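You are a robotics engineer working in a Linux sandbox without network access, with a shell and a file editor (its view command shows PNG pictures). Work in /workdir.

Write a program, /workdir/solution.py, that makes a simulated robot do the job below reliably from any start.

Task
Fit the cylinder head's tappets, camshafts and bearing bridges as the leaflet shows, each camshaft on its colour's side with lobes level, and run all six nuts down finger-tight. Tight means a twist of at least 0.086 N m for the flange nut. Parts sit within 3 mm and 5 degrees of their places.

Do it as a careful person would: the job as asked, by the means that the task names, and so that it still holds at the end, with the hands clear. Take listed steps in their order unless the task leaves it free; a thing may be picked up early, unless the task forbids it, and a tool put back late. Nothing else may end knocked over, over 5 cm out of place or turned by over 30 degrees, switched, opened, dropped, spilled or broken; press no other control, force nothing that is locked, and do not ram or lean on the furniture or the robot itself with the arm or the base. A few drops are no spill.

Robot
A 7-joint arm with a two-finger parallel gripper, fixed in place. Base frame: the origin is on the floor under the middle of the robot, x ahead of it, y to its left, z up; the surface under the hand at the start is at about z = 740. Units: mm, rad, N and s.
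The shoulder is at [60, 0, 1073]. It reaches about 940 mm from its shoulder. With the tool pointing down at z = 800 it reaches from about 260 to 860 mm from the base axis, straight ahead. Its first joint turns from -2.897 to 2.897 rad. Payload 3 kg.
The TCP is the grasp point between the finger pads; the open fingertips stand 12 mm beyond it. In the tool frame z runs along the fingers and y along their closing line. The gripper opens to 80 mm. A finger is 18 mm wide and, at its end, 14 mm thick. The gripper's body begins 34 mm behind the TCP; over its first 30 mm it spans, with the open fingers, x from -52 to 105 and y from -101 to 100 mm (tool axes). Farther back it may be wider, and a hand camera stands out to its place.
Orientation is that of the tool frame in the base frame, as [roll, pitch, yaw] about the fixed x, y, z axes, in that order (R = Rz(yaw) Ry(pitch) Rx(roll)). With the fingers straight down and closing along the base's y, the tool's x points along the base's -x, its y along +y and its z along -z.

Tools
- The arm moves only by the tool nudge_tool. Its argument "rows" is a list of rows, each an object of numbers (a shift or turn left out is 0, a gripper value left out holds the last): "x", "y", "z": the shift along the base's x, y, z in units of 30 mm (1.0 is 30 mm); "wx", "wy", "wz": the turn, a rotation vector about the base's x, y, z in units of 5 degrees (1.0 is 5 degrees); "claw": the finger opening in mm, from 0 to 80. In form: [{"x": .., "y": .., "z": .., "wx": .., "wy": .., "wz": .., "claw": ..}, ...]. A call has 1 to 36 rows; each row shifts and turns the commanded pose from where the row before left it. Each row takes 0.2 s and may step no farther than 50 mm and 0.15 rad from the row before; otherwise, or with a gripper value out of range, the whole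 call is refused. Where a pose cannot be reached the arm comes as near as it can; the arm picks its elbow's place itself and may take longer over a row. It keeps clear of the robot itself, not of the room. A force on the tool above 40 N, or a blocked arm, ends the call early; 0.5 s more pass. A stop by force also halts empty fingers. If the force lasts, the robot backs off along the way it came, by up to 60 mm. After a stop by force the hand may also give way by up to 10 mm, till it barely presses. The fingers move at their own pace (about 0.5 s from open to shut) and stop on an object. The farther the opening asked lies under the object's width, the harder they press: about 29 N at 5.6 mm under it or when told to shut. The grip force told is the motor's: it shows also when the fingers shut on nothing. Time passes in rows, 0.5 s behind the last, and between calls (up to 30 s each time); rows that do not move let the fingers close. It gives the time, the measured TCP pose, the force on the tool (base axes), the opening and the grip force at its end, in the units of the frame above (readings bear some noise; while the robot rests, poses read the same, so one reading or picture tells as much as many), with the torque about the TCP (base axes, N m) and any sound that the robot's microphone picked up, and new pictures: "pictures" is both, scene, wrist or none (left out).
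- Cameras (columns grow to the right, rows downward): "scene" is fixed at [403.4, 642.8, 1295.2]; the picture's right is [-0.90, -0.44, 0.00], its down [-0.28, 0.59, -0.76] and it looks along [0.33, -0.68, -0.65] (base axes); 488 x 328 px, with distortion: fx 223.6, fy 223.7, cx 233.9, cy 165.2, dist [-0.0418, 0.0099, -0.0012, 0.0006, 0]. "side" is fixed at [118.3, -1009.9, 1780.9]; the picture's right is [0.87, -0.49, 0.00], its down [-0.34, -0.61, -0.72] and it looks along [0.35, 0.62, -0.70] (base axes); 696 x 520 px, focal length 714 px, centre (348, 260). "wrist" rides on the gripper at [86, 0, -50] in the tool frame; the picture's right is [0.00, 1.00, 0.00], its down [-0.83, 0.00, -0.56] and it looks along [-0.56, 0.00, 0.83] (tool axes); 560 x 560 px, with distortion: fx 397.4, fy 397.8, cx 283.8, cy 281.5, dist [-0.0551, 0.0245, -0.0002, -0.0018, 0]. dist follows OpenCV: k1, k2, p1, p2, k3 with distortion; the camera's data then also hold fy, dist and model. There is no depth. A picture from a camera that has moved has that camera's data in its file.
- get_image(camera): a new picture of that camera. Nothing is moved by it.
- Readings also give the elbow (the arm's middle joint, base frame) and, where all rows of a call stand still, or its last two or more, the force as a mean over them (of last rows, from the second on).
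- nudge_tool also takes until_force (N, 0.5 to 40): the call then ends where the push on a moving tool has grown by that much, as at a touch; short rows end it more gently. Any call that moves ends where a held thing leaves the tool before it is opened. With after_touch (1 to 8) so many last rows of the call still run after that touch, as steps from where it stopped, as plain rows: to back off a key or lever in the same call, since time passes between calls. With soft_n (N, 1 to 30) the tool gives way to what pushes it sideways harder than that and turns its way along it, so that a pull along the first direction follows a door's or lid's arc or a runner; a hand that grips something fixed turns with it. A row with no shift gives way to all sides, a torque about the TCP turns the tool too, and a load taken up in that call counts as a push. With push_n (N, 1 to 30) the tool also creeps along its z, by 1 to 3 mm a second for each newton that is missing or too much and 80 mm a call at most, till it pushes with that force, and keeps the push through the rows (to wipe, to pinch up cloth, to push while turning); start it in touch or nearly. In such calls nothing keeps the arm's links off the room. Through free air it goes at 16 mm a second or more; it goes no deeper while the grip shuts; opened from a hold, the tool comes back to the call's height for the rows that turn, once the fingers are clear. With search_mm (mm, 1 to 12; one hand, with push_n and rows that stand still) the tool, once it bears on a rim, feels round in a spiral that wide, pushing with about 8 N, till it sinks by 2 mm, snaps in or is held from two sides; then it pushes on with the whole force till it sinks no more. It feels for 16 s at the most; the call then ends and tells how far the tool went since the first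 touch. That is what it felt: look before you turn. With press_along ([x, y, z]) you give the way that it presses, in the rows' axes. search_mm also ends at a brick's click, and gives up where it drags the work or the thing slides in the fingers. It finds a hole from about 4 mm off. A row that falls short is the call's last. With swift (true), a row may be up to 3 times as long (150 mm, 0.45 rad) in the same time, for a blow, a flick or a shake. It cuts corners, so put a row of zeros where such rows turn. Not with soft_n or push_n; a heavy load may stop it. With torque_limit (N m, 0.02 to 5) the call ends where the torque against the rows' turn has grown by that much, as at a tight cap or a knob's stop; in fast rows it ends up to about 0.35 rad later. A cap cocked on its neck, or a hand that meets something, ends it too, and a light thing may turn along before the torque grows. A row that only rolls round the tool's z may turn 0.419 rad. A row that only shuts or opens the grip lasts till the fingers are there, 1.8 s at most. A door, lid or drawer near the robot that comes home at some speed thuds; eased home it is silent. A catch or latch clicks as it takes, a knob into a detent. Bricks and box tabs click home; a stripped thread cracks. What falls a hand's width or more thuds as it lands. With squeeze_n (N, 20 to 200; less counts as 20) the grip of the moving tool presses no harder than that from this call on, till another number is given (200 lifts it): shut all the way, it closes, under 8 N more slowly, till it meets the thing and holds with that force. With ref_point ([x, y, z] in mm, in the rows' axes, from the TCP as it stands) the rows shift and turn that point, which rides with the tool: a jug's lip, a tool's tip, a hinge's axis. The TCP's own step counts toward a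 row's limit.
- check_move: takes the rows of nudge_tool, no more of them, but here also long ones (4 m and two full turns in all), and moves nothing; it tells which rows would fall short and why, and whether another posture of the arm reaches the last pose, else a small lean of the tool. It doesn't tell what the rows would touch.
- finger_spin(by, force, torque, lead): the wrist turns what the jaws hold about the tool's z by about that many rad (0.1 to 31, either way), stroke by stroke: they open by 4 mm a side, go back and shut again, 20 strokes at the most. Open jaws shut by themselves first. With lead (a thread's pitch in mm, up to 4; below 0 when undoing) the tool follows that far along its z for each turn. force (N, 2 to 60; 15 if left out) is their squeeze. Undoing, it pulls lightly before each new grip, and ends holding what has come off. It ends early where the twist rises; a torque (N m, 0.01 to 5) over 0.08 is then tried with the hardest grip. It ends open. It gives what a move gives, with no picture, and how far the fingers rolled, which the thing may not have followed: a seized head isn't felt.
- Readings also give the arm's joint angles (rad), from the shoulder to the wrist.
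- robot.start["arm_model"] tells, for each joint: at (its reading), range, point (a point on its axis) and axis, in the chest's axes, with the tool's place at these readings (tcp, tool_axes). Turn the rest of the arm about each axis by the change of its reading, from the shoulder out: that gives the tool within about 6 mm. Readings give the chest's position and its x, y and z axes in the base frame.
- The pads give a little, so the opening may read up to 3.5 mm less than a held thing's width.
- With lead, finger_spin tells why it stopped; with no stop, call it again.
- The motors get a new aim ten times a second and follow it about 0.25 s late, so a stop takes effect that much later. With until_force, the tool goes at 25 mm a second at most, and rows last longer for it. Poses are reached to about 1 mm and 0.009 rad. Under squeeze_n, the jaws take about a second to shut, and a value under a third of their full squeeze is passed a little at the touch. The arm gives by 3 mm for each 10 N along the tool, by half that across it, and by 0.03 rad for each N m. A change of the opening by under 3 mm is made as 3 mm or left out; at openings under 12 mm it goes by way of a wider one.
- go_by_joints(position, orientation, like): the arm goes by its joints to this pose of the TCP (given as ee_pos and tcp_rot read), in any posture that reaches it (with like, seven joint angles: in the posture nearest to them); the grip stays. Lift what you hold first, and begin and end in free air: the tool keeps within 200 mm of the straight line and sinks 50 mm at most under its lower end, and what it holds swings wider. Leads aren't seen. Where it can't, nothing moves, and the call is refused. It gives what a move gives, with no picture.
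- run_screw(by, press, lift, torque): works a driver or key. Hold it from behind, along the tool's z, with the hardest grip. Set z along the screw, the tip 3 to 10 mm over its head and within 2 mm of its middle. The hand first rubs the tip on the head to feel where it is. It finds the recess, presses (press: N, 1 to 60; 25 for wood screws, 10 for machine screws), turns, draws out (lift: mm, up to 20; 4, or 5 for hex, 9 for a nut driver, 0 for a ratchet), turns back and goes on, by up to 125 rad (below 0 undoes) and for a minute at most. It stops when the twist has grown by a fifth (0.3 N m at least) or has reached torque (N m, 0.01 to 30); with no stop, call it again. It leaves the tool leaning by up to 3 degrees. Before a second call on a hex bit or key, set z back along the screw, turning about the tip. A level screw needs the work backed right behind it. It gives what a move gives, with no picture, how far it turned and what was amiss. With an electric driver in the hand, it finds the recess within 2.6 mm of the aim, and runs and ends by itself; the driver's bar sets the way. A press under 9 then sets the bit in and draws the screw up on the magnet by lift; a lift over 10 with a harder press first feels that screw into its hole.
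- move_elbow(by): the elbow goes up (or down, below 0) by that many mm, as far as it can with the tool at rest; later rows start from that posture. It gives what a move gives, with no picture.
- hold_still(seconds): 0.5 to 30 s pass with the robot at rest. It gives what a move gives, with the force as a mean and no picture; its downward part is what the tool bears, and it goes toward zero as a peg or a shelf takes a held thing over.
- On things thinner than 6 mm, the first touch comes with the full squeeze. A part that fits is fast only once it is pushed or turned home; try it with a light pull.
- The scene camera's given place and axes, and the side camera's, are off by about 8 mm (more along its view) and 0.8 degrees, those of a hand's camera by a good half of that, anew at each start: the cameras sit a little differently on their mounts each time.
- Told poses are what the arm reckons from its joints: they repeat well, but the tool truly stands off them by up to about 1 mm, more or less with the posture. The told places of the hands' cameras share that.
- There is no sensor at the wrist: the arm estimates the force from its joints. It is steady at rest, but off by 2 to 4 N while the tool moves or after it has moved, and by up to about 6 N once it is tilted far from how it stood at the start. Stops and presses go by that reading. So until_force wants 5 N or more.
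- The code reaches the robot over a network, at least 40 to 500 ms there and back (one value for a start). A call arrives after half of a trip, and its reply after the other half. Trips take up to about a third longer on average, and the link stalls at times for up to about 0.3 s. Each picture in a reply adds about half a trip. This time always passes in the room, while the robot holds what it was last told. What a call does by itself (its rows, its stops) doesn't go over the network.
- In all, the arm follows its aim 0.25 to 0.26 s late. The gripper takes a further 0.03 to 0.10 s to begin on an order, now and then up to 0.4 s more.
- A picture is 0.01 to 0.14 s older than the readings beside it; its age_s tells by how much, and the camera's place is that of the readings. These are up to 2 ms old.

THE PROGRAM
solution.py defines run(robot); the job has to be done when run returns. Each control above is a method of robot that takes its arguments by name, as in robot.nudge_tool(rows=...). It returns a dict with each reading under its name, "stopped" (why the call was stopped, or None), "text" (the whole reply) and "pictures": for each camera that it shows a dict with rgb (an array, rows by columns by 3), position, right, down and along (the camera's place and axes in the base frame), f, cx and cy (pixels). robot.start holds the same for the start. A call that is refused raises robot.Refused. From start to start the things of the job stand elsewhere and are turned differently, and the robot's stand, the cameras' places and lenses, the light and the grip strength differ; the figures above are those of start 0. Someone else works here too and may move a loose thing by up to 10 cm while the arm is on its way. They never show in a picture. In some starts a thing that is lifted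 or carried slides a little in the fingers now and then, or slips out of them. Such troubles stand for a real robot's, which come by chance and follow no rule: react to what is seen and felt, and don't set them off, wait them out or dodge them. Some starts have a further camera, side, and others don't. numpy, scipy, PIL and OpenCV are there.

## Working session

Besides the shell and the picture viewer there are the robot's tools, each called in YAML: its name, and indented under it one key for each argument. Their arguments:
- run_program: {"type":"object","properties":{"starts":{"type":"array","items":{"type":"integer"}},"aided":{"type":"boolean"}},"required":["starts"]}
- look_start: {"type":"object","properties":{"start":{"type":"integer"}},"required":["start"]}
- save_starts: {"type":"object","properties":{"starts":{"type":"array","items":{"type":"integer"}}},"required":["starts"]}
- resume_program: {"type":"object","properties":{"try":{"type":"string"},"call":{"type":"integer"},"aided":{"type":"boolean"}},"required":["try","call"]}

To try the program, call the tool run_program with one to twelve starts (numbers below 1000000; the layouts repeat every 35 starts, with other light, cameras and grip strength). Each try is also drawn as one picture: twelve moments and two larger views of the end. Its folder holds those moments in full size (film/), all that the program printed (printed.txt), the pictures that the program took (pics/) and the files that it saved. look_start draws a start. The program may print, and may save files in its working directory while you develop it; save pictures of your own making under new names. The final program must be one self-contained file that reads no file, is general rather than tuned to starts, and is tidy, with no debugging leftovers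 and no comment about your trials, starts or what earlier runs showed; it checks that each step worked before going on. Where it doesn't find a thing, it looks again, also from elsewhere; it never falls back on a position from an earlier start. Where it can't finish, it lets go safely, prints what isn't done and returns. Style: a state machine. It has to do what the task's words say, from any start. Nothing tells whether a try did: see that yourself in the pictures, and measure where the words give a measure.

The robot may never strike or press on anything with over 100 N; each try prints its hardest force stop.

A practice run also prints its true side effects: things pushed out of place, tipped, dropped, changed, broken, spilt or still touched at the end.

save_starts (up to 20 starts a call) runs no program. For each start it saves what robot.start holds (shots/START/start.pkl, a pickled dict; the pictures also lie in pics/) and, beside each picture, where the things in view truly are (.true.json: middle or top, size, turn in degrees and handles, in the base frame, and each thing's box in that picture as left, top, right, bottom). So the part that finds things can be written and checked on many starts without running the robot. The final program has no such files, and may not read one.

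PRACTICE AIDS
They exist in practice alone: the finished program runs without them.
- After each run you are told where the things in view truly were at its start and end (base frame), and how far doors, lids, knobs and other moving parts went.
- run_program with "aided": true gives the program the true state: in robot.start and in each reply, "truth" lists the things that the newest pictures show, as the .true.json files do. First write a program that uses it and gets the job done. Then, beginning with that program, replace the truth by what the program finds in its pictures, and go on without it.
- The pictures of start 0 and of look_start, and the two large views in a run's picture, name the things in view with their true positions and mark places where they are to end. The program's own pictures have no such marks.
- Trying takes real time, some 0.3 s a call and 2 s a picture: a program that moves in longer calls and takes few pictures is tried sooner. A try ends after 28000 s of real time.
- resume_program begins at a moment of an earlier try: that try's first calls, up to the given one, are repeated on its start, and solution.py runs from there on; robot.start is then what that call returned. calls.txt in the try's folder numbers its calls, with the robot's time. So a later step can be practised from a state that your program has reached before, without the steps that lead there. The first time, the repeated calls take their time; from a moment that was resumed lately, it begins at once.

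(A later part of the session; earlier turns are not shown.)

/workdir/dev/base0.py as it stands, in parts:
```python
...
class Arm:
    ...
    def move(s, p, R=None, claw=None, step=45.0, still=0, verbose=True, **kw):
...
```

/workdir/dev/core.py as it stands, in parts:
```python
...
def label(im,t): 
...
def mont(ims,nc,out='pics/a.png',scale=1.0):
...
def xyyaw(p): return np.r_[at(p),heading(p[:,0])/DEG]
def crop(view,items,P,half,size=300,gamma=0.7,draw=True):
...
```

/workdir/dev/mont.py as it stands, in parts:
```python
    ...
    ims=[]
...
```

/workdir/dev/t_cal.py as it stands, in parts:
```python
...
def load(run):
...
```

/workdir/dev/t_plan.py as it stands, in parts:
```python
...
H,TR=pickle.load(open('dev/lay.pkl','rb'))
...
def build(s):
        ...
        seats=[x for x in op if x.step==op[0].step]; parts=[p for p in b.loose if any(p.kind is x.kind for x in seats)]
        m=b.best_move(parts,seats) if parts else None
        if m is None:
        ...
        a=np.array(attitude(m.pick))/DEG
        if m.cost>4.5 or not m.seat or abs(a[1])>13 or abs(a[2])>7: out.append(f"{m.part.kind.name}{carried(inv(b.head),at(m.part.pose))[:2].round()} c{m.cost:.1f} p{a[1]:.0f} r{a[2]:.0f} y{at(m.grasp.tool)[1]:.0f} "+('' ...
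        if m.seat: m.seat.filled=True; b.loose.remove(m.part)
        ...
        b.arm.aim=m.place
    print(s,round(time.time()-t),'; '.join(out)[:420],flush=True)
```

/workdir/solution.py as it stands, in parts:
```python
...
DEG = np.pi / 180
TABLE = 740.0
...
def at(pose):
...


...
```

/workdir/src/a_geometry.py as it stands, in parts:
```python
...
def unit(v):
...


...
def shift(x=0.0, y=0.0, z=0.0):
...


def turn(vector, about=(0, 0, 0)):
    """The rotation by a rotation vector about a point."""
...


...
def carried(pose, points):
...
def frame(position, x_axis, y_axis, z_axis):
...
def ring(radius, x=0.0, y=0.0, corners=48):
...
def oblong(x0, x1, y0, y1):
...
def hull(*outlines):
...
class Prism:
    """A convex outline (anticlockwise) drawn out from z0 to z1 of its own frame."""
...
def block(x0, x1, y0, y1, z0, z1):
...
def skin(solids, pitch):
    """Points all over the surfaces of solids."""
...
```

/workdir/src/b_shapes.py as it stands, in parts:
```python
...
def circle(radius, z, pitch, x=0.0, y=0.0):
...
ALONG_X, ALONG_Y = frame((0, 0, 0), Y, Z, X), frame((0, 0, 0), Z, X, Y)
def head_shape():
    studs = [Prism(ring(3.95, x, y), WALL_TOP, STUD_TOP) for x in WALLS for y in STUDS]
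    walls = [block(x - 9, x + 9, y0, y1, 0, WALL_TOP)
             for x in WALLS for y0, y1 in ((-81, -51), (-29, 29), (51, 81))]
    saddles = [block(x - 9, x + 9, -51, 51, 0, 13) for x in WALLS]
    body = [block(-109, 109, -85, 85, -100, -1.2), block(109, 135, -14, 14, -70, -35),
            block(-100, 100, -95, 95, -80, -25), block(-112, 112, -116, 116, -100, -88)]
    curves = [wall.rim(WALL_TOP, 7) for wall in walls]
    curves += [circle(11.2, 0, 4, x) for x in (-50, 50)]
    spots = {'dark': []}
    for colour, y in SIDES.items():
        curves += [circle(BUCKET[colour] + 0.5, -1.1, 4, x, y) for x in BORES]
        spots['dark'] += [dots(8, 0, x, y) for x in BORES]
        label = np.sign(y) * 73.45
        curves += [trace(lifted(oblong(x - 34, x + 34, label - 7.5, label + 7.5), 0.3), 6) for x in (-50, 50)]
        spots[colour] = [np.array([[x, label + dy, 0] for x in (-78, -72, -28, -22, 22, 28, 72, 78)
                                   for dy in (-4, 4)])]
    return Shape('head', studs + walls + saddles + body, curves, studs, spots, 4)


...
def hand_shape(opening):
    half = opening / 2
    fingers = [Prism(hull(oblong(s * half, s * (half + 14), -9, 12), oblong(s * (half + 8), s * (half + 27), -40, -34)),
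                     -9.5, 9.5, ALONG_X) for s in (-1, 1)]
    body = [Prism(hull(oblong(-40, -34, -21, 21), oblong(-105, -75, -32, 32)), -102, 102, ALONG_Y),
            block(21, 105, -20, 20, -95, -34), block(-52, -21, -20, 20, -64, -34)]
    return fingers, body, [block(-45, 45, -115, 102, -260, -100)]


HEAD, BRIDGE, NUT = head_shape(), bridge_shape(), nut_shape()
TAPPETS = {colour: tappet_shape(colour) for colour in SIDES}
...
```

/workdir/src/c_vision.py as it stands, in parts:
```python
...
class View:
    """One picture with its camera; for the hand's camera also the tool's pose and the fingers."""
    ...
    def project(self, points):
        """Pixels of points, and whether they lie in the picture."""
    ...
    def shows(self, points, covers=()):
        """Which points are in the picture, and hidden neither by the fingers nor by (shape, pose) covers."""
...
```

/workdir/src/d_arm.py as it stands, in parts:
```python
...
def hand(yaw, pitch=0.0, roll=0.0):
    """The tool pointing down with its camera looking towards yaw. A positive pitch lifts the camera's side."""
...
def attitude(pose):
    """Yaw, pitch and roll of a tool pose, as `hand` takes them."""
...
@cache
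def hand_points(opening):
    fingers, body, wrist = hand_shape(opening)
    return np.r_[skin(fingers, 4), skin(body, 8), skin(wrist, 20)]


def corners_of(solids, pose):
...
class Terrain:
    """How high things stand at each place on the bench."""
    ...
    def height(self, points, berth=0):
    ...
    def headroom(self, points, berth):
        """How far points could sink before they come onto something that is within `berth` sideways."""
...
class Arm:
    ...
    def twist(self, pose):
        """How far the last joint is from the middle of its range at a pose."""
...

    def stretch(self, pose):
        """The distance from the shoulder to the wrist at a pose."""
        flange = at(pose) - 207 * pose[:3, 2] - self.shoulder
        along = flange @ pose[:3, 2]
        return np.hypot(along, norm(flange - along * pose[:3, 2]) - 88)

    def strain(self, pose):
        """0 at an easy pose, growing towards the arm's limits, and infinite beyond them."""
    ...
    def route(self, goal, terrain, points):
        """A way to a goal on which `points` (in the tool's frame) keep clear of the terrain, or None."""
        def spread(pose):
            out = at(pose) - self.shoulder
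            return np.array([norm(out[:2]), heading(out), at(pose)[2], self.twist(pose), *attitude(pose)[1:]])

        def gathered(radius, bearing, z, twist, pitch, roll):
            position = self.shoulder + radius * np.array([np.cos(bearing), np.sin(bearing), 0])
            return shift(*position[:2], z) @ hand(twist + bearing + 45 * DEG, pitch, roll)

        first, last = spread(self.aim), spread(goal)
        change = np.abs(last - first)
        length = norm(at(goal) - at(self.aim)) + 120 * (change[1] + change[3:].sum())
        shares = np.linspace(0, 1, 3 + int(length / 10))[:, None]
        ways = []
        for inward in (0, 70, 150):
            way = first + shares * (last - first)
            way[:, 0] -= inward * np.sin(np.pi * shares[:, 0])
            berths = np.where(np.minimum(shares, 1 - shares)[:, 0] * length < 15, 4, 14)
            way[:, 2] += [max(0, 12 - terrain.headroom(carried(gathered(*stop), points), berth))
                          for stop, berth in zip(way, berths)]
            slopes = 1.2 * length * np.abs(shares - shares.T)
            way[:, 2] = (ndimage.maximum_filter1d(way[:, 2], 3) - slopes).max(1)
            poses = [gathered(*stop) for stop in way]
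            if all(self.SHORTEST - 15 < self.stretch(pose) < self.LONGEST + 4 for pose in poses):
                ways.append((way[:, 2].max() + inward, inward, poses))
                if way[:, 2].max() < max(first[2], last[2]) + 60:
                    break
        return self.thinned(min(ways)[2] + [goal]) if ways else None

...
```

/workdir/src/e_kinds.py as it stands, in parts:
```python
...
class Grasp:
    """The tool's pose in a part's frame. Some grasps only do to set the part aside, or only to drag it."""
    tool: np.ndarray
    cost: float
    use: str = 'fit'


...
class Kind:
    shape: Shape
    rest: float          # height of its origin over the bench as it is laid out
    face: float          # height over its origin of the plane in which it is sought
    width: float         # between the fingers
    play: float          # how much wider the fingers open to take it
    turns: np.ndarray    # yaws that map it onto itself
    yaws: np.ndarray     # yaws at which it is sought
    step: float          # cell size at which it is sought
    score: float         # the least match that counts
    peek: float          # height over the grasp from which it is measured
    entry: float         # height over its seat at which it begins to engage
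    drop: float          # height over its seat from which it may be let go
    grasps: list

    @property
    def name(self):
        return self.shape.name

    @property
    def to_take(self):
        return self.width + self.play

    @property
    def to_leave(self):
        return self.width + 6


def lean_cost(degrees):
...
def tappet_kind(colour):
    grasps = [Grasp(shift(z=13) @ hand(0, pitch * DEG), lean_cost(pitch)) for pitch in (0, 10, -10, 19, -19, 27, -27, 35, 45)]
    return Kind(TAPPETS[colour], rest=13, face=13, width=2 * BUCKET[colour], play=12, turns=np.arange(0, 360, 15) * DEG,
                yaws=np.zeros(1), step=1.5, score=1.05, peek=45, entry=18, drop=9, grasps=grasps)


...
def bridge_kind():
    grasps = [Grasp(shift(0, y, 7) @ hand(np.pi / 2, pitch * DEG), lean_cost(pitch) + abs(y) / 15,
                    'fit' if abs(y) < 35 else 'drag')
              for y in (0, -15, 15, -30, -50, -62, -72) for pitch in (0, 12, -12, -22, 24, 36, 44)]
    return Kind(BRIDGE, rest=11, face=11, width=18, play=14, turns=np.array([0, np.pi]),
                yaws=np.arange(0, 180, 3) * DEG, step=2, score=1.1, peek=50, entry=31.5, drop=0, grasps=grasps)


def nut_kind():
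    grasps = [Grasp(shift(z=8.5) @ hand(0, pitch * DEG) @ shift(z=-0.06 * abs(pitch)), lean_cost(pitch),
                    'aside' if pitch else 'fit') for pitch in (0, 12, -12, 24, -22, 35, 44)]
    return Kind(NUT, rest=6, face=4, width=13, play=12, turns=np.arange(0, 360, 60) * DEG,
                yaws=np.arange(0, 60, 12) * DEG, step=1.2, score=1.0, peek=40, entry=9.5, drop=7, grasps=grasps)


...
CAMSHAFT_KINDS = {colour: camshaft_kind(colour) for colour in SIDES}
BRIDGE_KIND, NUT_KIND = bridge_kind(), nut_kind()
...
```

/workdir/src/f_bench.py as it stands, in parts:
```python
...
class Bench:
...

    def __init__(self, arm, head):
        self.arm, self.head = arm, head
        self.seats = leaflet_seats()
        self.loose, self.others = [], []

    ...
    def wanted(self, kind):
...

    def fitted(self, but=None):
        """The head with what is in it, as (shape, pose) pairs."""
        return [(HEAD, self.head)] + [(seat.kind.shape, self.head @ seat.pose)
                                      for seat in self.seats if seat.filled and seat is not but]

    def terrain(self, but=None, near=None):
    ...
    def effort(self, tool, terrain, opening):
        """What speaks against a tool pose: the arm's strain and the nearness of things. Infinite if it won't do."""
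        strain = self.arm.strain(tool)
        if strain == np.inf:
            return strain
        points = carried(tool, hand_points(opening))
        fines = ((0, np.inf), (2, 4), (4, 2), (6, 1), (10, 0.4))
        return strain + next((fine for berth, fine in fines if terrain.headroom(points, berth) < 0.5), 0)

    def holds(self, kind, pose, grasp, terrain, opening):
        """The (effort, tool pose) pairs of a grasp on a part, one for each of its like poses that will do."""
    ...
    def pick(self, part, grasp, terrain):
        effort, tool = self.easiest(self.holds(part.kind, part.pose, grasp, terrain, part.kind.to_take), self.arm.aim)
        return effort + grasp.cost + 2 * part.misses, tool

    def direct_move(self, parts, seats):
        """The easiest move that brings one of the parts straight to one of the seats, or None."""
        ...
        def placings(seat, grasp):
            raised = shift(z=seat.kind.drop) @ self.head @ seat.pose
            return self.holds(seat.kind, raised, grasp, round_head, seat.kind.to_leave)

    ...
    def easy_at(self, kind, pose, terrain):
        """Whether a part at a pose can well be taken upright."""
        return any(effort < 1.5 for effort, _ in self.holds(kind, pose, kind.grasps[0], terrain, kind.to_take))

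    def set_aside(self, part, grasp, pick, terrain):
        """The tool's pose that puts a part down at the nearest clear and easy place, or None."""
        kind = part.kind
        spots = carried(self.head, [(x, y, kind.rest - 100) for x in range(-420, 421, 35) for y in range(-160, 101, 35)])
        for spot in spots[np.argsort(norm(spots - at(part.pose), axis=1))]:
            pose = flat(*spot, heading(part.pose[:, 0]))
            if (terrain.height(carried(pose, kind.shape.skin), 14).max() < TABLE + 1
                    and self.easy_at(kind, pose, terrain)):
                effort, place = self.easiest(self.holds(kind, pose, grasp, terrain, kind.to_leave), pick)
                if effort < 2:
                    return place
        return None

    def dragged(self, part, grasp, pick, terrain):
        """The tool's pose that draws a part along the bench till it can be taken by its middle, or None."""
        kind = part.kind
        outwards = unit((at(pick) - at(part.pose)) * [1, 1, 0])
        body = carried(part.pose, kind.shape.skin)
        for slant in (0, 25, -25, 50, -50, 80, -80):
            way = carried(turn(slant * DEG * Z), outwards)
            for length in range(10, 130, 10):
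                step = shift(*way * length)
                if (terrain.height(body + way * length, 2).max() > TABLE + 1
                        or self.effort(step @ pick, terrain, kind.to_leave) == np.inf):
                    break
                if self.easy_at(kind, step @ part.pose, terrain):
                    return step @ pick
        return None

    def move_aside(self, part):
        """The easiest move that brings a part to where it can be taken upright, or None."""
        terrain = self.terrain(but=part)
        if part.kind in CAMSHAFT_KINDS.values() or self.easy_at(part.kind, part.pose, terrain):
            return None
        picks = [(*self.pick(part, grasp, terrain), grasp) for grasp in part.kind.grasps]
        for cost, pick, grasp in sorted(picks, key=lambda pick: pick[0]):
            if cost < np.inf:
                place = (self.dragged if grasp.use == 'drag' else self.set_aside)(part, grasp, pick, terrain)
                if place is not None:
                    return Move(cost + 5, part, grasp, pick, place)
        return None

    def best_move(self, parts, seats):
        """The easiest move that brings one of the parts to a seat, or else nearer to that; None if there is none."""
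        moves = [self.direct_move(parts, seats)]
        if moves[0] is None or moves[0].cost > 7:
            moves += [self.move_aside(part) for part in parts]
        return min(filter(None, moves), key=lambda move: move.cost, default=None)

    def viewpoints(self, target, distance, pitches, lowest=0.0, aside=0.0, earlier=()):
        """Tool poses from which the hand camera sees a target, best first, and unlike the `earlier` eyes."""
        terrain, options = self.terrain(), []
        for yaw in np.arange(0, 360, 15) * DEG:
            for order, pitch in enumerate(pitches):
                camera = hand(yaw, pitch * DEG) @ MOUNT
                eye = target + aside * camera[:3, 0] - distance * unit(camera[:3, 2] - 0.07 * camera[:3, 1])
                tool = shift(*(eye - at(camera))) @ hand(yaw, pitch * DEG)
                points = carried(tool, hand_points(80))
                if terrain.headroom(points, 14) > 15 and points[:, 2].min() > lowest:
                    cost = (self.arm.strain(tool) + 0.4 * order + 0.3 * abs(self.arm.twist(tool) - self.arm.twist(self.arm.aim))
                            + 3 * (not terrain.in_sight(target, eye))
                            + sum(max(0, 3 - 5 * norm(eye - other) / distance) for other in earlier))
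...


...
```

```bash
cd /workdir; cat dev/handview.py; ls runs/006_start13/film runs/007_start13/film | head -40; python3 -c "
import pickle
s=pickle.load(open('shots/0/start.pkl','rb')); print(s.keys()); print(s['arm_model'])"
```

```text
import sys; sys.path.insert(0,'dev')
from vis0 import *
import mont
boxes=[((-32,-102,-110),(32,102,-34)),((20,-25,-85),(105,25,-34)),((-52,-25,-85),(-20,25,-34)),((-125,-25,-160),(-30,25,-103)),((-9,40,-34),(9,54,12)),((-9,-54,-34),(9,-40,12))]
ims=[]
for s,cam in [(4,'scene'),(12,'scene'),(17,'scene'),(21,'scene'),(23,'scene'),(25,'scene'),(31,'scene'),(20,'scene'),(34,'scene'),(3,'scene'),(9,'scene'),(13,'scene')]:
    st=pickle.load(open(f'shots/{s}/start.pkl','rb')); sh=Shot(st['pictures'][cam]); R=Rot.from_euler('xyz',st['tcp_rot']).as_matrix(); p=np.array(st['ee_pos'])
    c=sh.project(p+R@[0,0,-70]); d=np.linalg.norm(p-sh.t); S=d/sh.f[0]*1.4
    M=np.array([[S,0,240-S*c[0]],[0,S,240-S*c[1]]]); im=cv2.warpAffine(np.ascontiguousarray(sh.rgb[...,::-1]),M,(480,480),flags=cv2.INTER_CUBIC)
    for lo,hi in boxes:
        C=np.array([[x,y,z] for x in (lo[0],hi[0]) for y in (lo[1],hi[1]) for z in (lo[2],hi[2])]); q=sh.project(C@R.T+p)*S+M[:,2]
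        for i in range(8):
            for b in (1,2,4):
                if not i&b: cv2.line(im,tuple(q[i].astype(int)),tuple(q[i|b].astype(int)),(0,255,0),1)
    cv2.putText(im,str(s),(3,18),0,0.6,(0,255,255),2); ims.append(im)
mont.mont(ims,4,'pics/a.png')
runs/006_start13/film:
00_0s.png
01_11s.png
02_23s.png
03_35s.png
04_48s.png
05_59s.png
06_71s.png
07_83s.png
08_96s.png
09_109s.png
10_124s.png
11_131s.png

runs/007_start13/film:
00_0s.png
01_17s.png
02_29s.png
03_48s.png
04_59s.png
05_77s.png
06_88s.png
07_109s.png
08_124s.png
09_210s.png
10_296s.png
11_438s.png
dict_keys(['stopped', 'text', 'time', 'ee_pos', 'tcp_rot', 'force', 'ft_torque', 'gripper_width', 'gripper_force', 'joint angles', 'elbow', 'chest position', 'chest axes', 'pictures', 'arm_model'])
{'at': [0.76219, -0.36739, 0.02147, 2.35567, 0.00855, 1.15314, 0.77824], 'range': [[-2.86234, 2.86234], [-1.72788, 1.72788], [-2.86234, 2.86234], [0.10472, 3.03687], [-2.86234, 2.86234], [-0.57596, 3.12414], [-3.64774, 2.07694]], 'point': [[60.0, 0.0, 0.0], [60.0, 0.0, 0.0], [-22.1, -78.4, 294.9], [32.4, -23.9, 324.5], [305.5, 246.6, 244.2], [305.5, 246.6, 244.2], [368.1, 308.4, 137.2]], 'axis': [[0.0, 0.0, 1.0], [-0.6905, 0.7233, 0.0], [-0.2597, -0.248, 0.9333], [-0.7048, 0.7093, -0.0077], [0.6506, 0.6421, -0.4056], [-0.7024, 0.7118, 0.0001], [-0.0001, 0.0, -1.0]], 'slides': [False, False, False, False, False, False, False], 'tcp': [368.1, 308.4, 37.2], 'tool_axes': [[-1.0, -0.0006, 0.0001], [-0.0006, 1.0, 0.0], [-0.0001, 0.0, -1.0]]}
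```

```bash
cd /workdir; cat > dev/t_hand.py <<'E'
from core import *
rows=[]
for s in range(35):
    st=pickle.load(open(f'shots/{s}/start.pkl','rb')); T=shift(*st['ee_pos'])@turn(Rotation.from_euler('xyz',st['tcp_rot']).as_rotvec())
    for n,p in st['pictures'].items():
        if n=='wrist': continue
        v=View(p); c=carried(T,[0,0,-70]); e=carried(inv(T),at(v.camera))-[0,0,-70]; d=norm(e)
        if v.project(c)[1]: rows.append((abs(e[1])/d,d/v.focal[0],s,n,v,T,e/d))
rows=[r for r in rows if r[0]>0.6]; rows.sort(key=lambda r:r[1]/r[0]**2)
ims=[]
for r in rows[:8]:
    _,mm,s,n,v,T,e=r; c=v.project(carried(T,[0,0,-70]))[0]; S=mm*1.5
    M=np.array([[S,0,220-S*c[0]],[0,S,220-S*c[1]]]); im=cv2.warpAffine(np.ascontiguousarray(v.rgb[...,::-1]),M,(440,440),flags=cv2.INTER_CUBIC); im=(255*(im/255.)**.7).astype(np.uint8)
    for P in [[0,0,0],[105,0,-34],[-52,0,-34],[-52,0,-64],[86,0,-50],[0,100,-34],[0,-100,-34]]:
        q=v.project(carried(T,P))[0]*S+M[:,2]; cv2.circle(im,tuple(int(x) for x in q),3,(0,255,0) if P[0]>=0 else (0,0,255),-1)
    ims.append(label(im,f'{s} {n} {e} {mm:.1f}'))
mont(ims,4)
E
python3 dev/t_hand.py
```

```text
(no output)
```

View /workdir/pics/a.png

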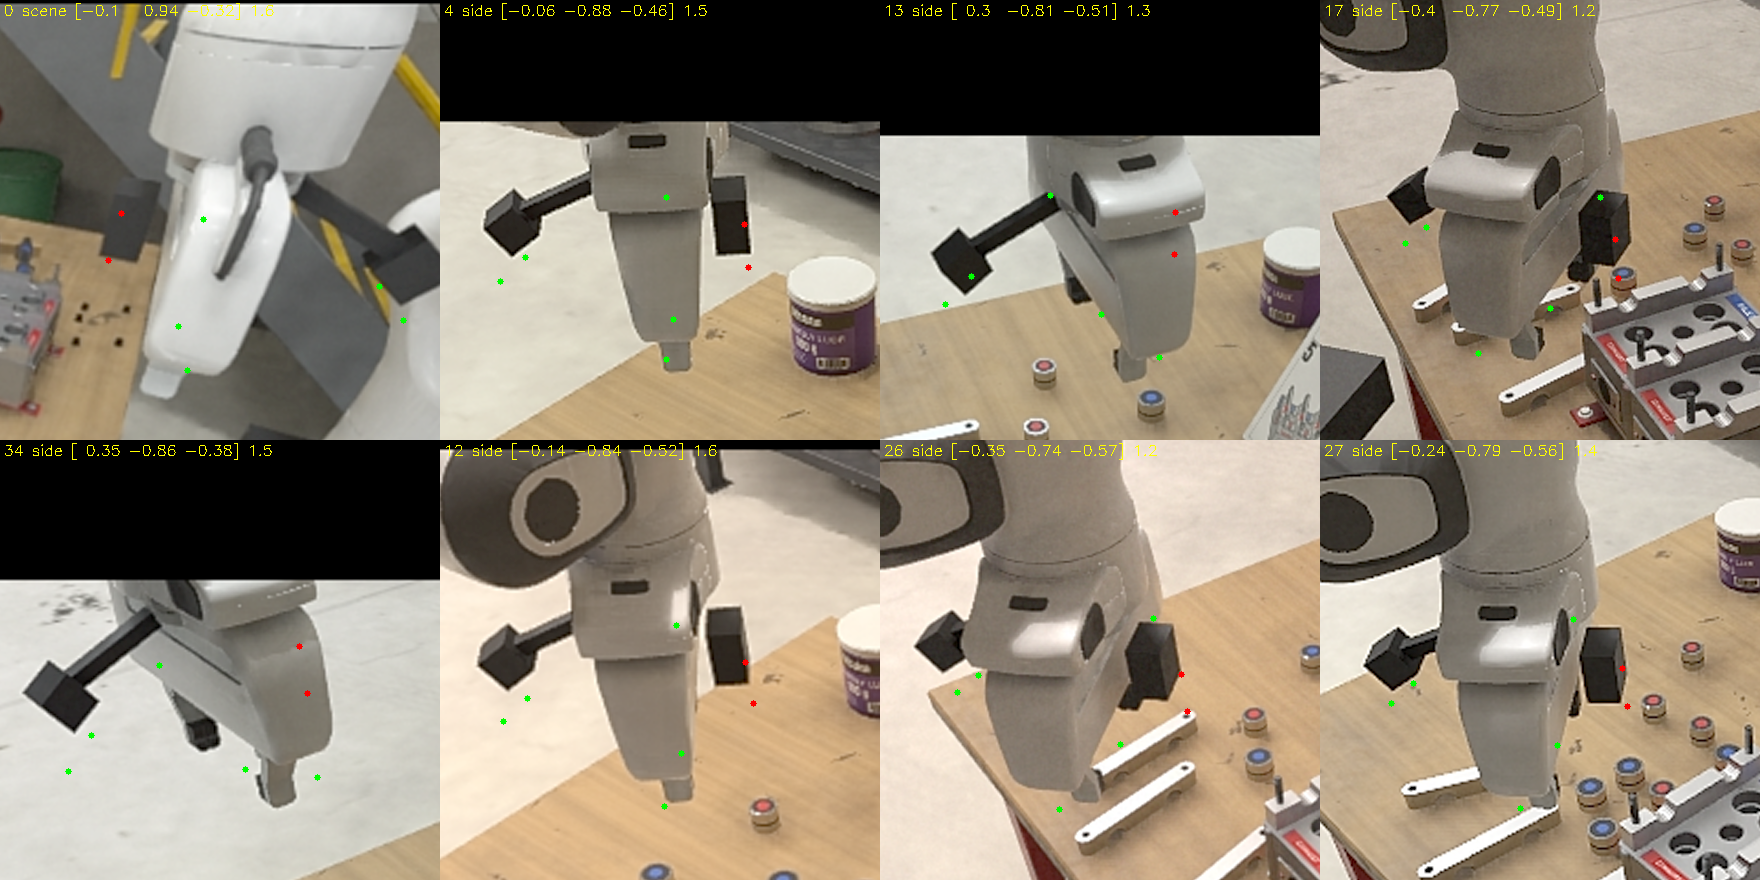

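```bash
cd /workdir; python3 - <<'E'
s=open('src/b_shapes.py').read()
a=s.index('    body = [Prism(hull(oblong(-40'); b=s.index('HEAD, BRIDGE, NUT =')
s=s[:a]+'''    body = [Prism(hull(oblong(-40, -34, -21, 21), oblong(-105, -85, -32, 32)), -102, 102, ALONG_Y),
            Prism(hull([(-51, 96), (-68, 121), (-93, 104), (-76, 78)]), -22, 22, ALONG_Y),
            Prism(hull([(-68, 90), (-82, 96), (-114, 35), (-98, 30)]), -8, 8, ALONG_Y), block(-53, -28, -22, 22, -92, -52)]
    wrist = [Prism(hull(ring(46, corners=12), oblong(-38, 38, -118, 0)), -160, -104), Prism(ring(52, corners=12), -270, -160)]
    return fingers, body, wrist


'''+s[b:]
open('src/b_shapes.py','w').write(s)
s=open('src/d_arm.py').read()
s=s.replace("skin(wrist, 20)]","skin(wrist, 12)]")
s=s.replace('''    def stretch(self, pose):
        """The distance from the shoulder to the wrist at a pose."""
        flange = at(pose) - 207 * pose[:3, 2] - self.shoulder
        along = flange @ pose[:3, 2]
        return np.hypot(along, norm(flange - along * pose[:3, 2]) - 88)
''','''    def wrist(self, pose):
        """Where the forearm ends at a pose."""
        axis = pose[:3, 2]
        behind = at(pose) - 207 * axis
        return behind + 88 * unit(np.cross(axis, np.cross(self.shoulder - behind, axis)))

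    def stretch(self, pose):
        return norm(self.wrist(pose) - self.shoulder)

    def bulk(self, pose, points):
        """The tool's `points` at a pose, with those of the wrist joint."""
        return np.r_[carried(pose, points), self.wrist(pose) + WRIST_JOINT]
''')
s=s.replace("@cache\ndef hand_points","WRIST_JOINT = skin([Prism(ring(70, corners=12), -60, 0)], 12)\n\n\n@cache\ndef hand_points")
s=s.replace("terrain.headroom(carried(gathered(*stop), points), berth)","terrain.headroom(self.bulk(gathered(*stop), points), berth)")
open('src/d_arm.py','w').write(s)
s=open('src/f_bench.py').read()
s=s.replace("points = carried(tool, hand_points(opening))","points = self.arm.bulk(tool, hand_points(opening))").replace("points = carried(tool, hand_points(80))","points = self.arm.bulk(tool, hand_points(80))")
open('src/f_bench.py','w').write(s)
s=open('src/e_kinds.py').read()
s=s.replace("(0, 10, -10, 19, -19, 27, -27, 35, 45)","(0, 10, -10, 19, -19, 27, -27, 35, -35, 45)")
s=s.replace("(0, 12, -12, -22, 24, 36, 44)","(0, 12, -12, 22, -22, 32, -32, 44)").replace("(0, 12, -12, 24, -22, 35, 44)","(0, 12, -12, 22, -22, 31, -31, 44)")
open('src/e_kinds.py','w').write(s)
s=open('dev/t_plan.py').read()
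s=s.replace("if m.cost>4.5 or not m.seat or abs(a[1])>13 or abs(a[2])>7:","if m.cost>6.5 or abs(a[1])>20 or abs(a[2])>1:").replace("    print(s,round","    if out: print(s,round")
open('dev/t_plan.py','w').write(s)
E
(python3 dev/t_plan.py $(seq 0 17) > /tmp/p1.txt 2>&1 &  python3 dev/t_plan.py $(seq 18 34) > /tmp/p2.txt 2>&1; wait); cat /tmp/p1.txt /tmp/p2.txt | cut -c1-420
```

```text
0 1 bridge[-210.  -58.] c14.2 p-22 r-0 y-72 ASIDE drag; nut[157. -30.] c8.1 p-22 r0 y0 ASIDE aside
1 1 bridge[-161. -135.] c5.2 p-22 r0 y0 
2 1 bridge[-197. -123.] c8.8 p-0 r-0 y-50 ASIDE drag
4 1 nut[167. -63.] c6.7 p-12 r-0 y0 ASIDE aside
5 1 red tappet[-137.   90.] c5.7 p-27 r-0 y0 ; STUCK nut [array([ 127., -108.])]
6 1 red camshaft[285. 103.] c2.0 p-0 r-12 y0 ; bridge[-165. -103.] c9.5 p-0 r-0 y-62 ASIDE drag
8 1 bridge[-161.  -97.] c8.3 p-12 r-0 y-30 ASIDE fit; nut[135. -73.] c13.4 p-31 r0 y0 ASIDE aside
9 1 red tappet[-143.    3.] c6.0 p-27 r0 y0 ; bridge[-202. -111.] c9.2 p-0 r0 y-62 ASIDE drag
10 1 blue tappet[-329.  222.] c7.0 p35 r-0 y0 ; red camshaft[283.  56.] c0.8 p-0 r-6 y0 ; bridge[-155.  -95.] c6.9 p-32 r0 y0 
12 1 red camshaft[344. 137.] c1.7 p-0 r-12 y0 ; bridge[-146. -100.] c8.4 p-0 r-0 y-50 ASIDE drag
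13 1 STUCK nut [array([149., -38.])]
14 1 bridge[-184. -109.] c9.6 p-0 r-0 y-62 ASIDE drag; STUCK nut [array([110., -77.])]
15 1 blue tappet[-147.   26.] c5.3 p-27 r-0 y0 ; red tappet[-411.  188.] c4.4 p-27 r0 y0 ; bridge[-218. -122.] c5.1 p-22 r-0 y0 
17 1 bridge[-147.  -96.] c9.4 p-0 r0 y-62 ASIDE drag; STUCK nut [array([152., -38.])]
19 2 bridge[-147.  -33.] c13.6 p-22 r-0 y-72 ASIDE drag; nut[ 353. -130.] c7.1 p12 r0 y0 ASIDE aside; nut[ 220. -128.] c8.2 p22 r-0 y0 ASIDE aside; nut[ 154. -136.] c13.9 p44 r0 y0 ASIDE aside
20 1 nut[ 210. -197.] c7.0 p12 r0 y0 ASIDE aside
21 1 STUCK nut [array([135., -74.])]
22 1 nut[163. -46.] c8.1 p-22 r0 y0 ASIDE aside
23 1 red camshaft[256. 129.] c2.0 p-0 r-12 y0 ; bridge[-159. -107.] c10.3 p-0 r-0 y-72 ASIDE drag; STUCK nut [array([147., -31.])]
24 2 red tappet[-258.  216.] c6.0 p27 r-0 y0 ; red tappet[-145.   55.] c11.7 p-27 r-0 y0 
25 2 blue tappet[-138.   30.] c6.1 p-27 r0 y0 ; bridge[-178. -113.] c7.1 p-0 r0 y-30 ASIDE fit
26 1 bridge[-150. -120.] c8.3 p-12 r0 y-30 ASIDE fit
27 1 STUCK bridge [array([-140.,  -33.])]
28 1 STUCK bridge [array([-145.,  -14.])]
29 1 red tappet[-139.   47.] c6.6 p-27 r-0 y0 ; bridge[-223.  -91.] c6.4 p-32 r-0 y0 
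30 1 STUCK bridge [array([-141.,  -81.])]
31 2 blue tappet[-408.   46.] c7.0 p27 r-0 y0 ; red tappet[-155.   55.] c8.9 p35 r-0 y0 ; bridge[-143. -100.] c10.5 p-0 r0 y-72 ASIDE drag; nut[ 245. -157.] c8.3 p22 r0 y0 ASIDE aside; nut[ 328. -166.] c9.8 p31 r-0 y0 ASIDE aside
34 2 STUCK nut [array([149., -19.])]
```

```bash
cd /workdir; cat > dev/t_stuck.py <<'E'
from t_plan import *
ims=[]
for s,tgt in ((27,(-140,-33)),(28,(-145,-14)),(30,(-141,-81)),(19,(-147,-33)),(14,(110,-77)),(5,(127,-108)),(21,(135,-74)),(34,(149,-19))):
    b=build(s); st=b.arm.robot.start; P=carried(b.head,[*tgt,-85])
    print(s,xyyaw(b.head),xyyaw(H[s]),[xyyaw(inv(b.head)@p.pose)[[0,1,3]].round() for p in b.loose if norm(at(p.pose)-P)<(110 if tgt[0]<0 else 30) and p.kind in (BRIDGE_KIND,NUT_KIND)])
    c=[]
    for n,p in st['pictures'].items():
        v=View(p); 
        if v.shows(P[None],[(HEAD,b.head)])[0]: c.append((norm(P-at(v.camera))/v.focal[0],n,v))
    if not c: ims.append(np.zeros((440,440,3),np.uint8)); continue
    mm,n,v=min(c,key=lambda x:x[0])
    ims.append(label(cv2.rotate(crop(v,[],P,150/mm,440),cv2.ROTATE_180),f'{s} {n}'))
mont(ims,4)
E
python3 dev/t_stuck.py
```

```text
27 [548.01 265.17 840.   -45.  ] [551.33 272.67 840.   -45.  ] [array([-140.,  -33.,   -2.])]
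28 [477.3  265.17 840.   -45.  ] [478. 262. 840. -45.] [array([-145.,  -14.,    9.])]
30 [548.01 194.45 840.   -45.  ] [552. 200. 840. -45.] [array([-141.,  -81.,   26.])]
19 [425. 250. 840. -90.] [428. 246. 840. -90.] [array([-147.,  -33.,   -4.])]
14 [494.97 318.2  840.   -45.  ] [490. 326. 840. -45.] [array([110., -77.,  11.])]
5 [477.3  335.88 840.   -45.  ] [476.67 338.   840.   -45.  ] [array([ 127., -108.,  -20.])]
21 [477.3  335.88 840.   -45.  ] [483.33 335.33 840.   -45.  ] [array([135., -74.,  28.])]
34 [ 575. -100.  840.  -90.] [580. -98. 840. -90.] [array([149., -19.,  -4.])]
```

View /workdir/pics/a.png

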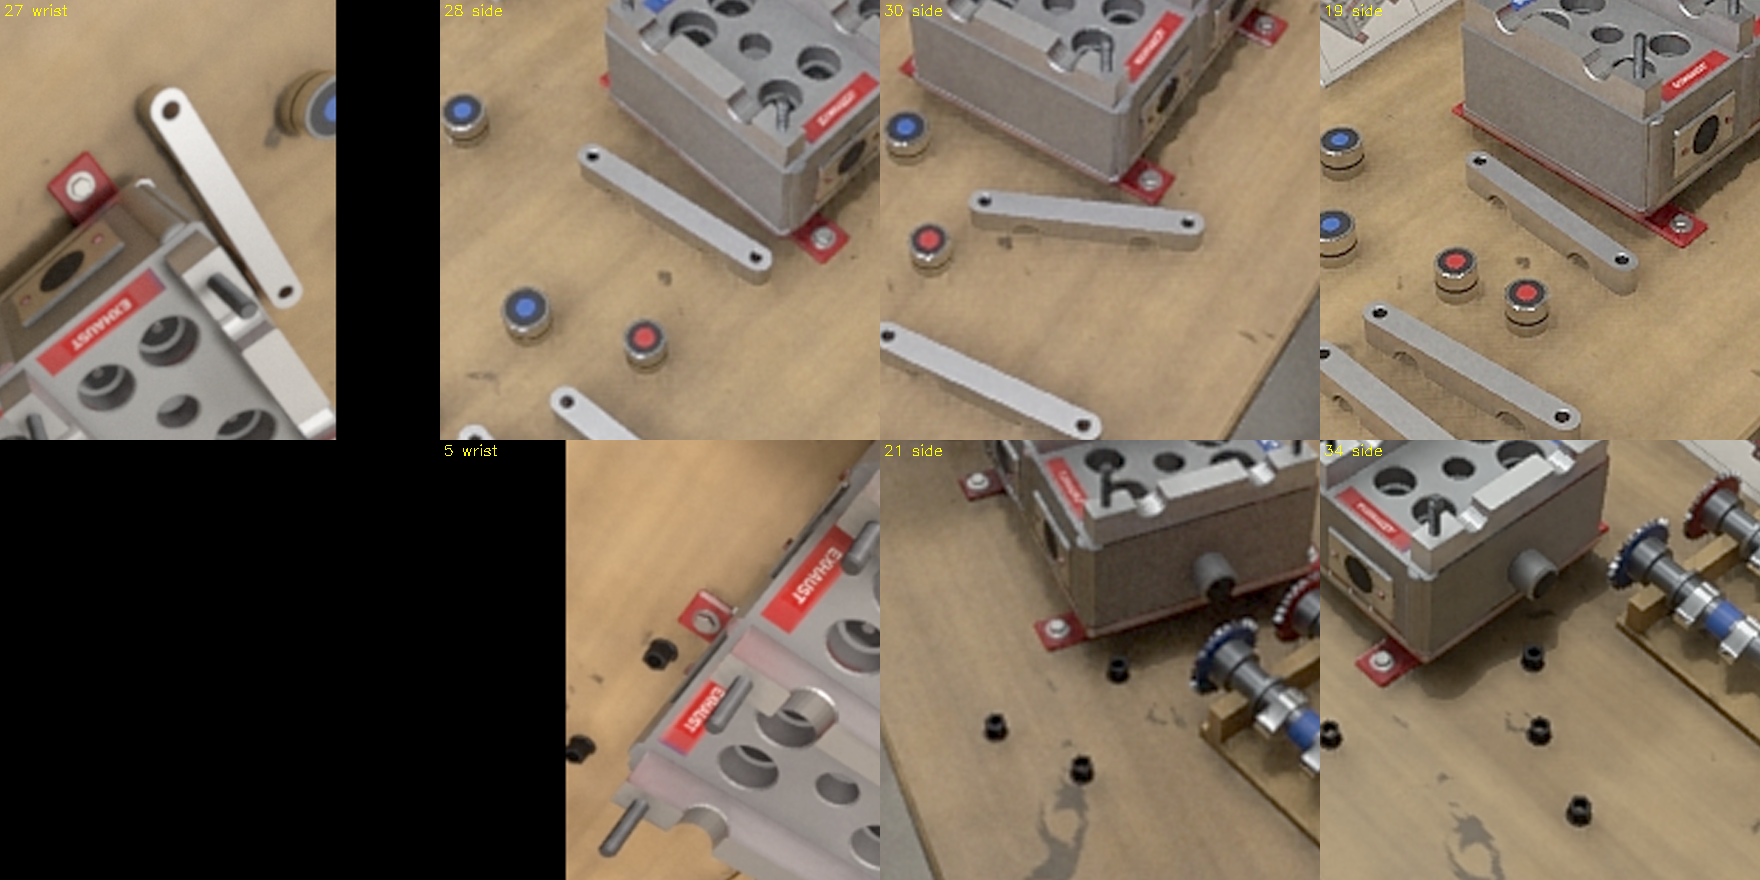

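```bash
cd /workdir; python3 - <<'E'
s=open('src/b_shapes.py').read()
s=s.replace("block(-100, 100, -95, 95, -80, -25), block(-112, 112, -116, 116, -100, -88)]",
"block(-100, 100, -92, 92, -80, -25), block(-112, 112, -88, 88, -100, -90),\n            block(-110, -72, -116, 116, -100, -90), block(72, 110, -116, 116, -100, -90)]")
open('src/b_shapes.py','w').write(s)

s=open('src/e_kinds.py').read()
s=s.replace('''    """The tool's pose in a part's frame. Some grasps only do to set the part aside, or only to drag it."""''',
'''    """The tool's pose in a part's frame, and its use: to fit the part, to set it aside, to drag it or to push it."""''')
s=s.replace('''    return Kind(BRIDGE,''','''    grasps += [Grasp(shift(0, -100, 4) @ hand(0, pitch * DEG), lean_cost(pitch) + 6, 'push') for pitch in (0, 22, -22, 30, -30)]
    return Kind(BRIDGE,''')
a=s.index("    grasps = [Grasp(shift(z=8.5)"); b=s.index("    return Kind(NUT")
s=s[:a]+'''    grasps = [Grasp(shift(z=8.5) @ hand(skew * DEG, pitch * DEG) @ shift(z=-0.06 * abs(pitch)),
                    lean_cost(pitch) + abs(skew) / 15, 'aside' if pitch or skew else 'fit')
              for skew in (0, 10, -10, 20, -20, 30) for pitch in (0, 12, -12, 22, -22, 31, -31, 44)]
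'''+s[b:]
s=s.replace('''    @property
    def to_take(self):
        return self.width + self.play

    @property
    def to_leave(self):
        return self.width + 6
''','''    def to_take(self, grasp):
        return 0 if grasp.use == 'push' else self.width + self.play

    def to_leave(self, grasp):
        return 0 if grasp.use == 'push' else self.width + 6
''')
open('src/e_kinds.py','w').write(s)

s=open('src/f_bench.py').read()
s=s.replace("part.kind.to_take)","part.kind.to_take(grasp))").replace("seat.kind.to_leave)","seat.kind.to_leave(grasp))").replace("terrain, kind.to_leave)","terrain, kind.to_leave(grasp))")
s=s.replace('''        return any(effort < 1.5 for effort, _ in self.holds(kind, pose, kind.grasps[0], terrain, kind.to_take))''',
'''        upright = kind.grasps[0]
        return any(effort < 1.5 for effort, _ in self.holds(kind, pose, upright, terrain, kind.to_take(upright)))''')
a=s.index('    def dragged('); b=s.index('    def move_aside(')
s=s[:a]+'''    def slid(self, part, grasp, pick, terrain):
        """The tool's pose that drags or pushes a part along the bench till it can be taken by its middle, or None."""
        kind = part.kind
        outwards = unit((at(pick) - at(part.pose)) * [1, 1, 0])
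        body = carried(part.pose, kind.shape.skin)
        for slant in (180,) if grasp.use == 'push' else (0, 25, -25, 50, -50, 80, -80):
            way = carried(turn(slant * DEG * Z), outwards)
            for length in range(10, 170, 10):
                step = shift(*way * length)
                if (terrain.height(body + way * length, 2).max() > TABLE + 1
                        or at(inv(self.head) @ step @ part.pose)[1] < self.FRONT
                        or self.effort(step @ pick, terrain, kind.to_leave(grasp)) == np.inf):
                    break
                if self.easy_at(kind, step @ part.pose, terrain):
                    return step @ pick
        return None

'''+s[b:]
s=s.replace("(self.dragged if grasp.use == 'drag' else self.set_aside)","(self.slid if grasp.use in ('drag', 'push') else self.set_aside)")
s=s.replace('''    def __init__(self, arm, head):
        self.arm, self.head''','''    FRONT = -175    # how far in front of the head's middle parts may be put

    def __init__(self, arm, head):
        self.arm, self.head''')
s=s.replace("for y in range(-160, 101, 35)])","for y in range(self.FRONT, 106, 35)])")
open('src/f_bench.py','w').write(s)
s=open('dev/t_plan.py').read()
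s=s.replace("if m.cost>6.5 or abs(a[1])>20 or abs(a[2])>1:","if m.cost>10:")
open('dev/t_plan.py','w').write(s)
E
(python3 dev/t_plan.py $(seq 0 17) > /tmp/p1.txt 2>&1 &  python3 dev/t_plan.py $(seq 18 34) > /tmp/p2.txt 2>&1; wait); cat /tmp/p1.txt /tmp/p2.txt | cut -c1-300
```

```text
0 1 bridge[-210.  -58.] c11.5 p-0 r-0 y-100 ASIDE push
5 2 nut[ 127. -108.] c11.3 p-31 r-0 y0 ASIDE aside
8 1 nut[135. -73.] c12.0 p-31 r0 y0 ASIDE aside
13 1 nut[149. -38.] c11.6 p-22 r-0 y-0 ASIDE aside
14 1 STUCK nut [array([110., -77.])]
17 1 nut[152. -38.] c10.4 p-22 r-0 y0 ASIDE aside
19 2 bridge[-147.  -33.] c13.6 p-22 r-0 y-72 ASIDE drag
21 1 nut[135. -74.] c13.4 p-31 r0 y-0 ASIDE aside
23 1 bridge[-159. -107.] c10.3 p-0 r-0 y-72 ASIDE drag; nut[147. -31.] c11.6 p-31 r0 y-0 ASIDE aside
24 2 red tappet[-145.   55.] c11.7 p-27 r-0 y0 
27 1 bridge[-140.  -33.] c16.5 p-22 r-0 y-72 ASIDE drag
28 1 STUCK bridge [array([-145.,  -14.])]
30 1 STUCK bridge [array([-141.,  -81.])]
31 2 bridge[-143. -100.] c10.5 p-0 r0 y-72 ASIDE drag
34 2 nut[149. -19.] c10.9 p-31 r0 y0 ASIDE aside
```

```bash
cd /workdir; cat > dev/t_x.py <<'E'
from t_plan import *
for s,tgt in ((28,(-145,-14)),(30,(-141,-81))):
    b=build(s); P=carried(b.head,[*tgt,-89]); part=min(b.loose,key=lambda p:norm(at(p.pose)-P)); b.loose=[part]
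    for x in b.seats: x.filled=x.step<5
    ter=b.terrain(but=part)
    for g in BRIDGE_KIND.grasps:
        for eff,tool in b.holds(part.kind,part.pose,g,ter,part.kind.to_take(g)):
            r=(b.slid if g.use in('drag','push') else b.set_aside)(part,g,tool,ter)
            print(s,g.use,at(g.tool)[1],round(attitude(g.tool)[1]/DEG),'eff',round(eff,1),at(inv(b.head)@tool).round(),round(b.arm.twist(tool)/DEG),None if r is None else at(inv(b.head)@r).round())
E
python3 dev/t_x.py | head -40
```

```text
30 drag -72.0 -22 eff 2.5 [-110. -146.  -82.] -3 None
30 drag -72.0 -32 eff 0.9 [-110. -146.  -82.] -3 None
```

```bash
cd /workdir; cat > dev/t_x.py <<'E'
from t_plan import *
for s,tgt in ((28,(-145,-14)),(30,(-141,-81))):
    b=build(s); P=carried(b.head,[*tgt,-89]); part=min(b.loose,key=lambda p:norm(at(p.pose)-P)); b.loose=[part]
    for x in b.seats: x.filled=x.step<5
    ter=b.terrain(but=part)
    print(ter.height(carried(part.pose,BRIDGE.skin),0).max(),ter.height(carried(part.pose,BRIDGE.skin),2).max())
    for g in BRIDGE_KIND.grasps[-2:]:
        for a in (0,np.pi):
            tool=part.pose@turn(a*Z)@g.tool; pts=b.arm.bulk(tool,hand_points(0)); h=pts[:,2]-ter.height(pts,0); i=h.argmin()
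            print(s,round(attitude(g.tool)[1]/DEG),at(inv(b.head)@tool).round(),'strain',round(b.arm.strain(tool),1),round(b.arm.twist(tool)/DEG),round(h[i]),carried(inv(tool),pts[i]).round(),carried(inv(b.head),pts[i]).round())
E
python3 dev/t_x.py | head -40
```

```text
892.5 892.5
28 30 [-129. -113.  -85.] strain 0.3 -129 -122 [-21.  39. -34.] [-101.  -68.  -66.]
28 30 [-161.   85.  -85.] strain 0.0 49 -48 [ 96.  22. -51.] [-100.   72.    7.]
28 -30 [-129. -113.  -85.] strain 0.3 -129 0 [10. -4. 12.] [-131. -117. -100.]
28 -30 [-161.   85.  -85.] strain 0.0 49 -112 [  7.  39. -34.] [-132.   50.  -59.]
740.0 740.0
30 30 [ -97. -171.  -85.] strain 0.0 -90 -119 [-22.  94. -38.] [-104.  -70.  -63.]
30 30 [-185.    9.  -85.] strain 0.0 74 -45 [ 96.   0. -51.] [-133.   34.    7.]
30 -30 [ -97. -171.  -85.] strain 0.7 -90 0 [10. -4. 12.] [ -97. -175. -100.]
30 -30 [-185.    9.  -85.] strain 0.0 74 -127 [102.  15. -55.] [-74.  47. -88.]
```

```bash
cd /workdir; python3 - <<'E'
s=open('src/e_kinds.py').read()
s=s.replace('''    grasps += [Grasp(shift(0, -100, 4) @ hand(0, pitch * DEG), lean_cost(pitch) + 6, 'push') for pitch in (0, 22, -22, 30, -30)]''',
'''    grasps += [Grasp(shift(0, -100, 6) @ hand(yaw, pitch * DEG), lean_cost(pitch) + 6, 'push')
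               for yaw in (0, np.pi) for pitch in (0, -22, -30)]''')
open('src/e_kinds.py','w').write(s)
s=open('src/f_bench.py').read()
s=s.replace("terrain.height(body + way * length, 2).max()","terrain.height(body + way * length).max()")
a=s.index('    def best_move('); b=s.index('    def viewpoints(')
s=s[:a]+'''    def rescue(self):
        """A move that brings a bridge out from where the sprockets are going to overhang it, or None."""
        shafts = [(seat.kind.shape, self.head @ seat.pose) for seat in self.seats if seat.kind in CAMSHAFT_KINDS.values()]
        later = Terrain([body for shape, pose in self.fitted() + shafts for body in corners_of(shape.solids, pose)])
        for part in self.candidates(BRIDGE_KIND):
            if all(self.pick(part, grasp, later)[0] > 6 for grasp in BRIDGE_KIND.grasps if grasp.use == 'fit'):
                if move := self.move_aside(part):
                    return move
        return None

    def best_move(self, seats):
        """The easiest move that fills one of the seats, or else prepares for that; None if there is none."""
        kinds = dict.fromkeys(seat.kind for seat in seats)
        if seats[0].kind in CAMSHAFT_KINDS.values() and (move := self.rescue()):
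            return move
        parts = [part for kind in kinds for part in self.candidates(kind)]
        moves = [self.direct_move(parts, seats)]
        if moves[0] is None or moves[0].cost > 7:
            moves += [self.move_aside(part) for part in parts]
        return min(filter(None, moves), key=lambda move: move.cost, default=None)

'''+s[b:]
s=s.replace('''    def fitted(self''','''    def next_seats(self):
        """The empty seats of the first step of the leaflet that isn't done."""
        empty = [seat for seat in self.seats if not seat.filled]
        return [seat for seat in empty if seat.step == empty[0].step]

    def candidates(self, kind):
        parts = [part for part in self.loose if part.kind is kind and part.misses < 4]
        return sorted(parts, key=lambda part: 0.1 * part.misses - part.score)[:self.wanted(kind)]

    def fitted(self''')
open('src/f_bench.py','w').write(s)
s=open('dev/t_plan.py').read()
s=s.replace("m=b.best_move(parts,seats)","m=b.best_move(seats)")
open('dev/t_plan.py','w').write(s)
E
(python3 dev/t_plan.py $(seq 0 17) > /tmp/p1.txt 2>&1 &  python3 dev/t_plan.py $(seq 18 34) > /tmp/p2.txt 2>&1; wait); cat /tmp/p1.txt /tmp/p2.txt | cut -c1-300 | grep -i 'bridge\|stuck\|rror'
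```

```text
14 1 STUCK nut [array([110., -77.])]
19 2 bridge[-147.  -33.] c13.2 p-22 r-0 y-72 ASIDE drag
23 1 bridge[-159. -107.] c10.6 p-0 r-0 y-72 ASIDE drag; nut[147. -31.] c11.6 p-31 r0 y-0 ASIDE aside
27 1 bridge[-140.  -33.] c16.6 p-30 r0 y-100 ASIDE push
28 1 bridge[-145.  -14.] c15.4 p-30 r-0 y-100 ASIDE push
30 2 STUCK bridge [array([-141.,  -81.])]
31 2 bridge[-143. -100.] c10.1 p-0 r0 y-72 ASIDE drag
```

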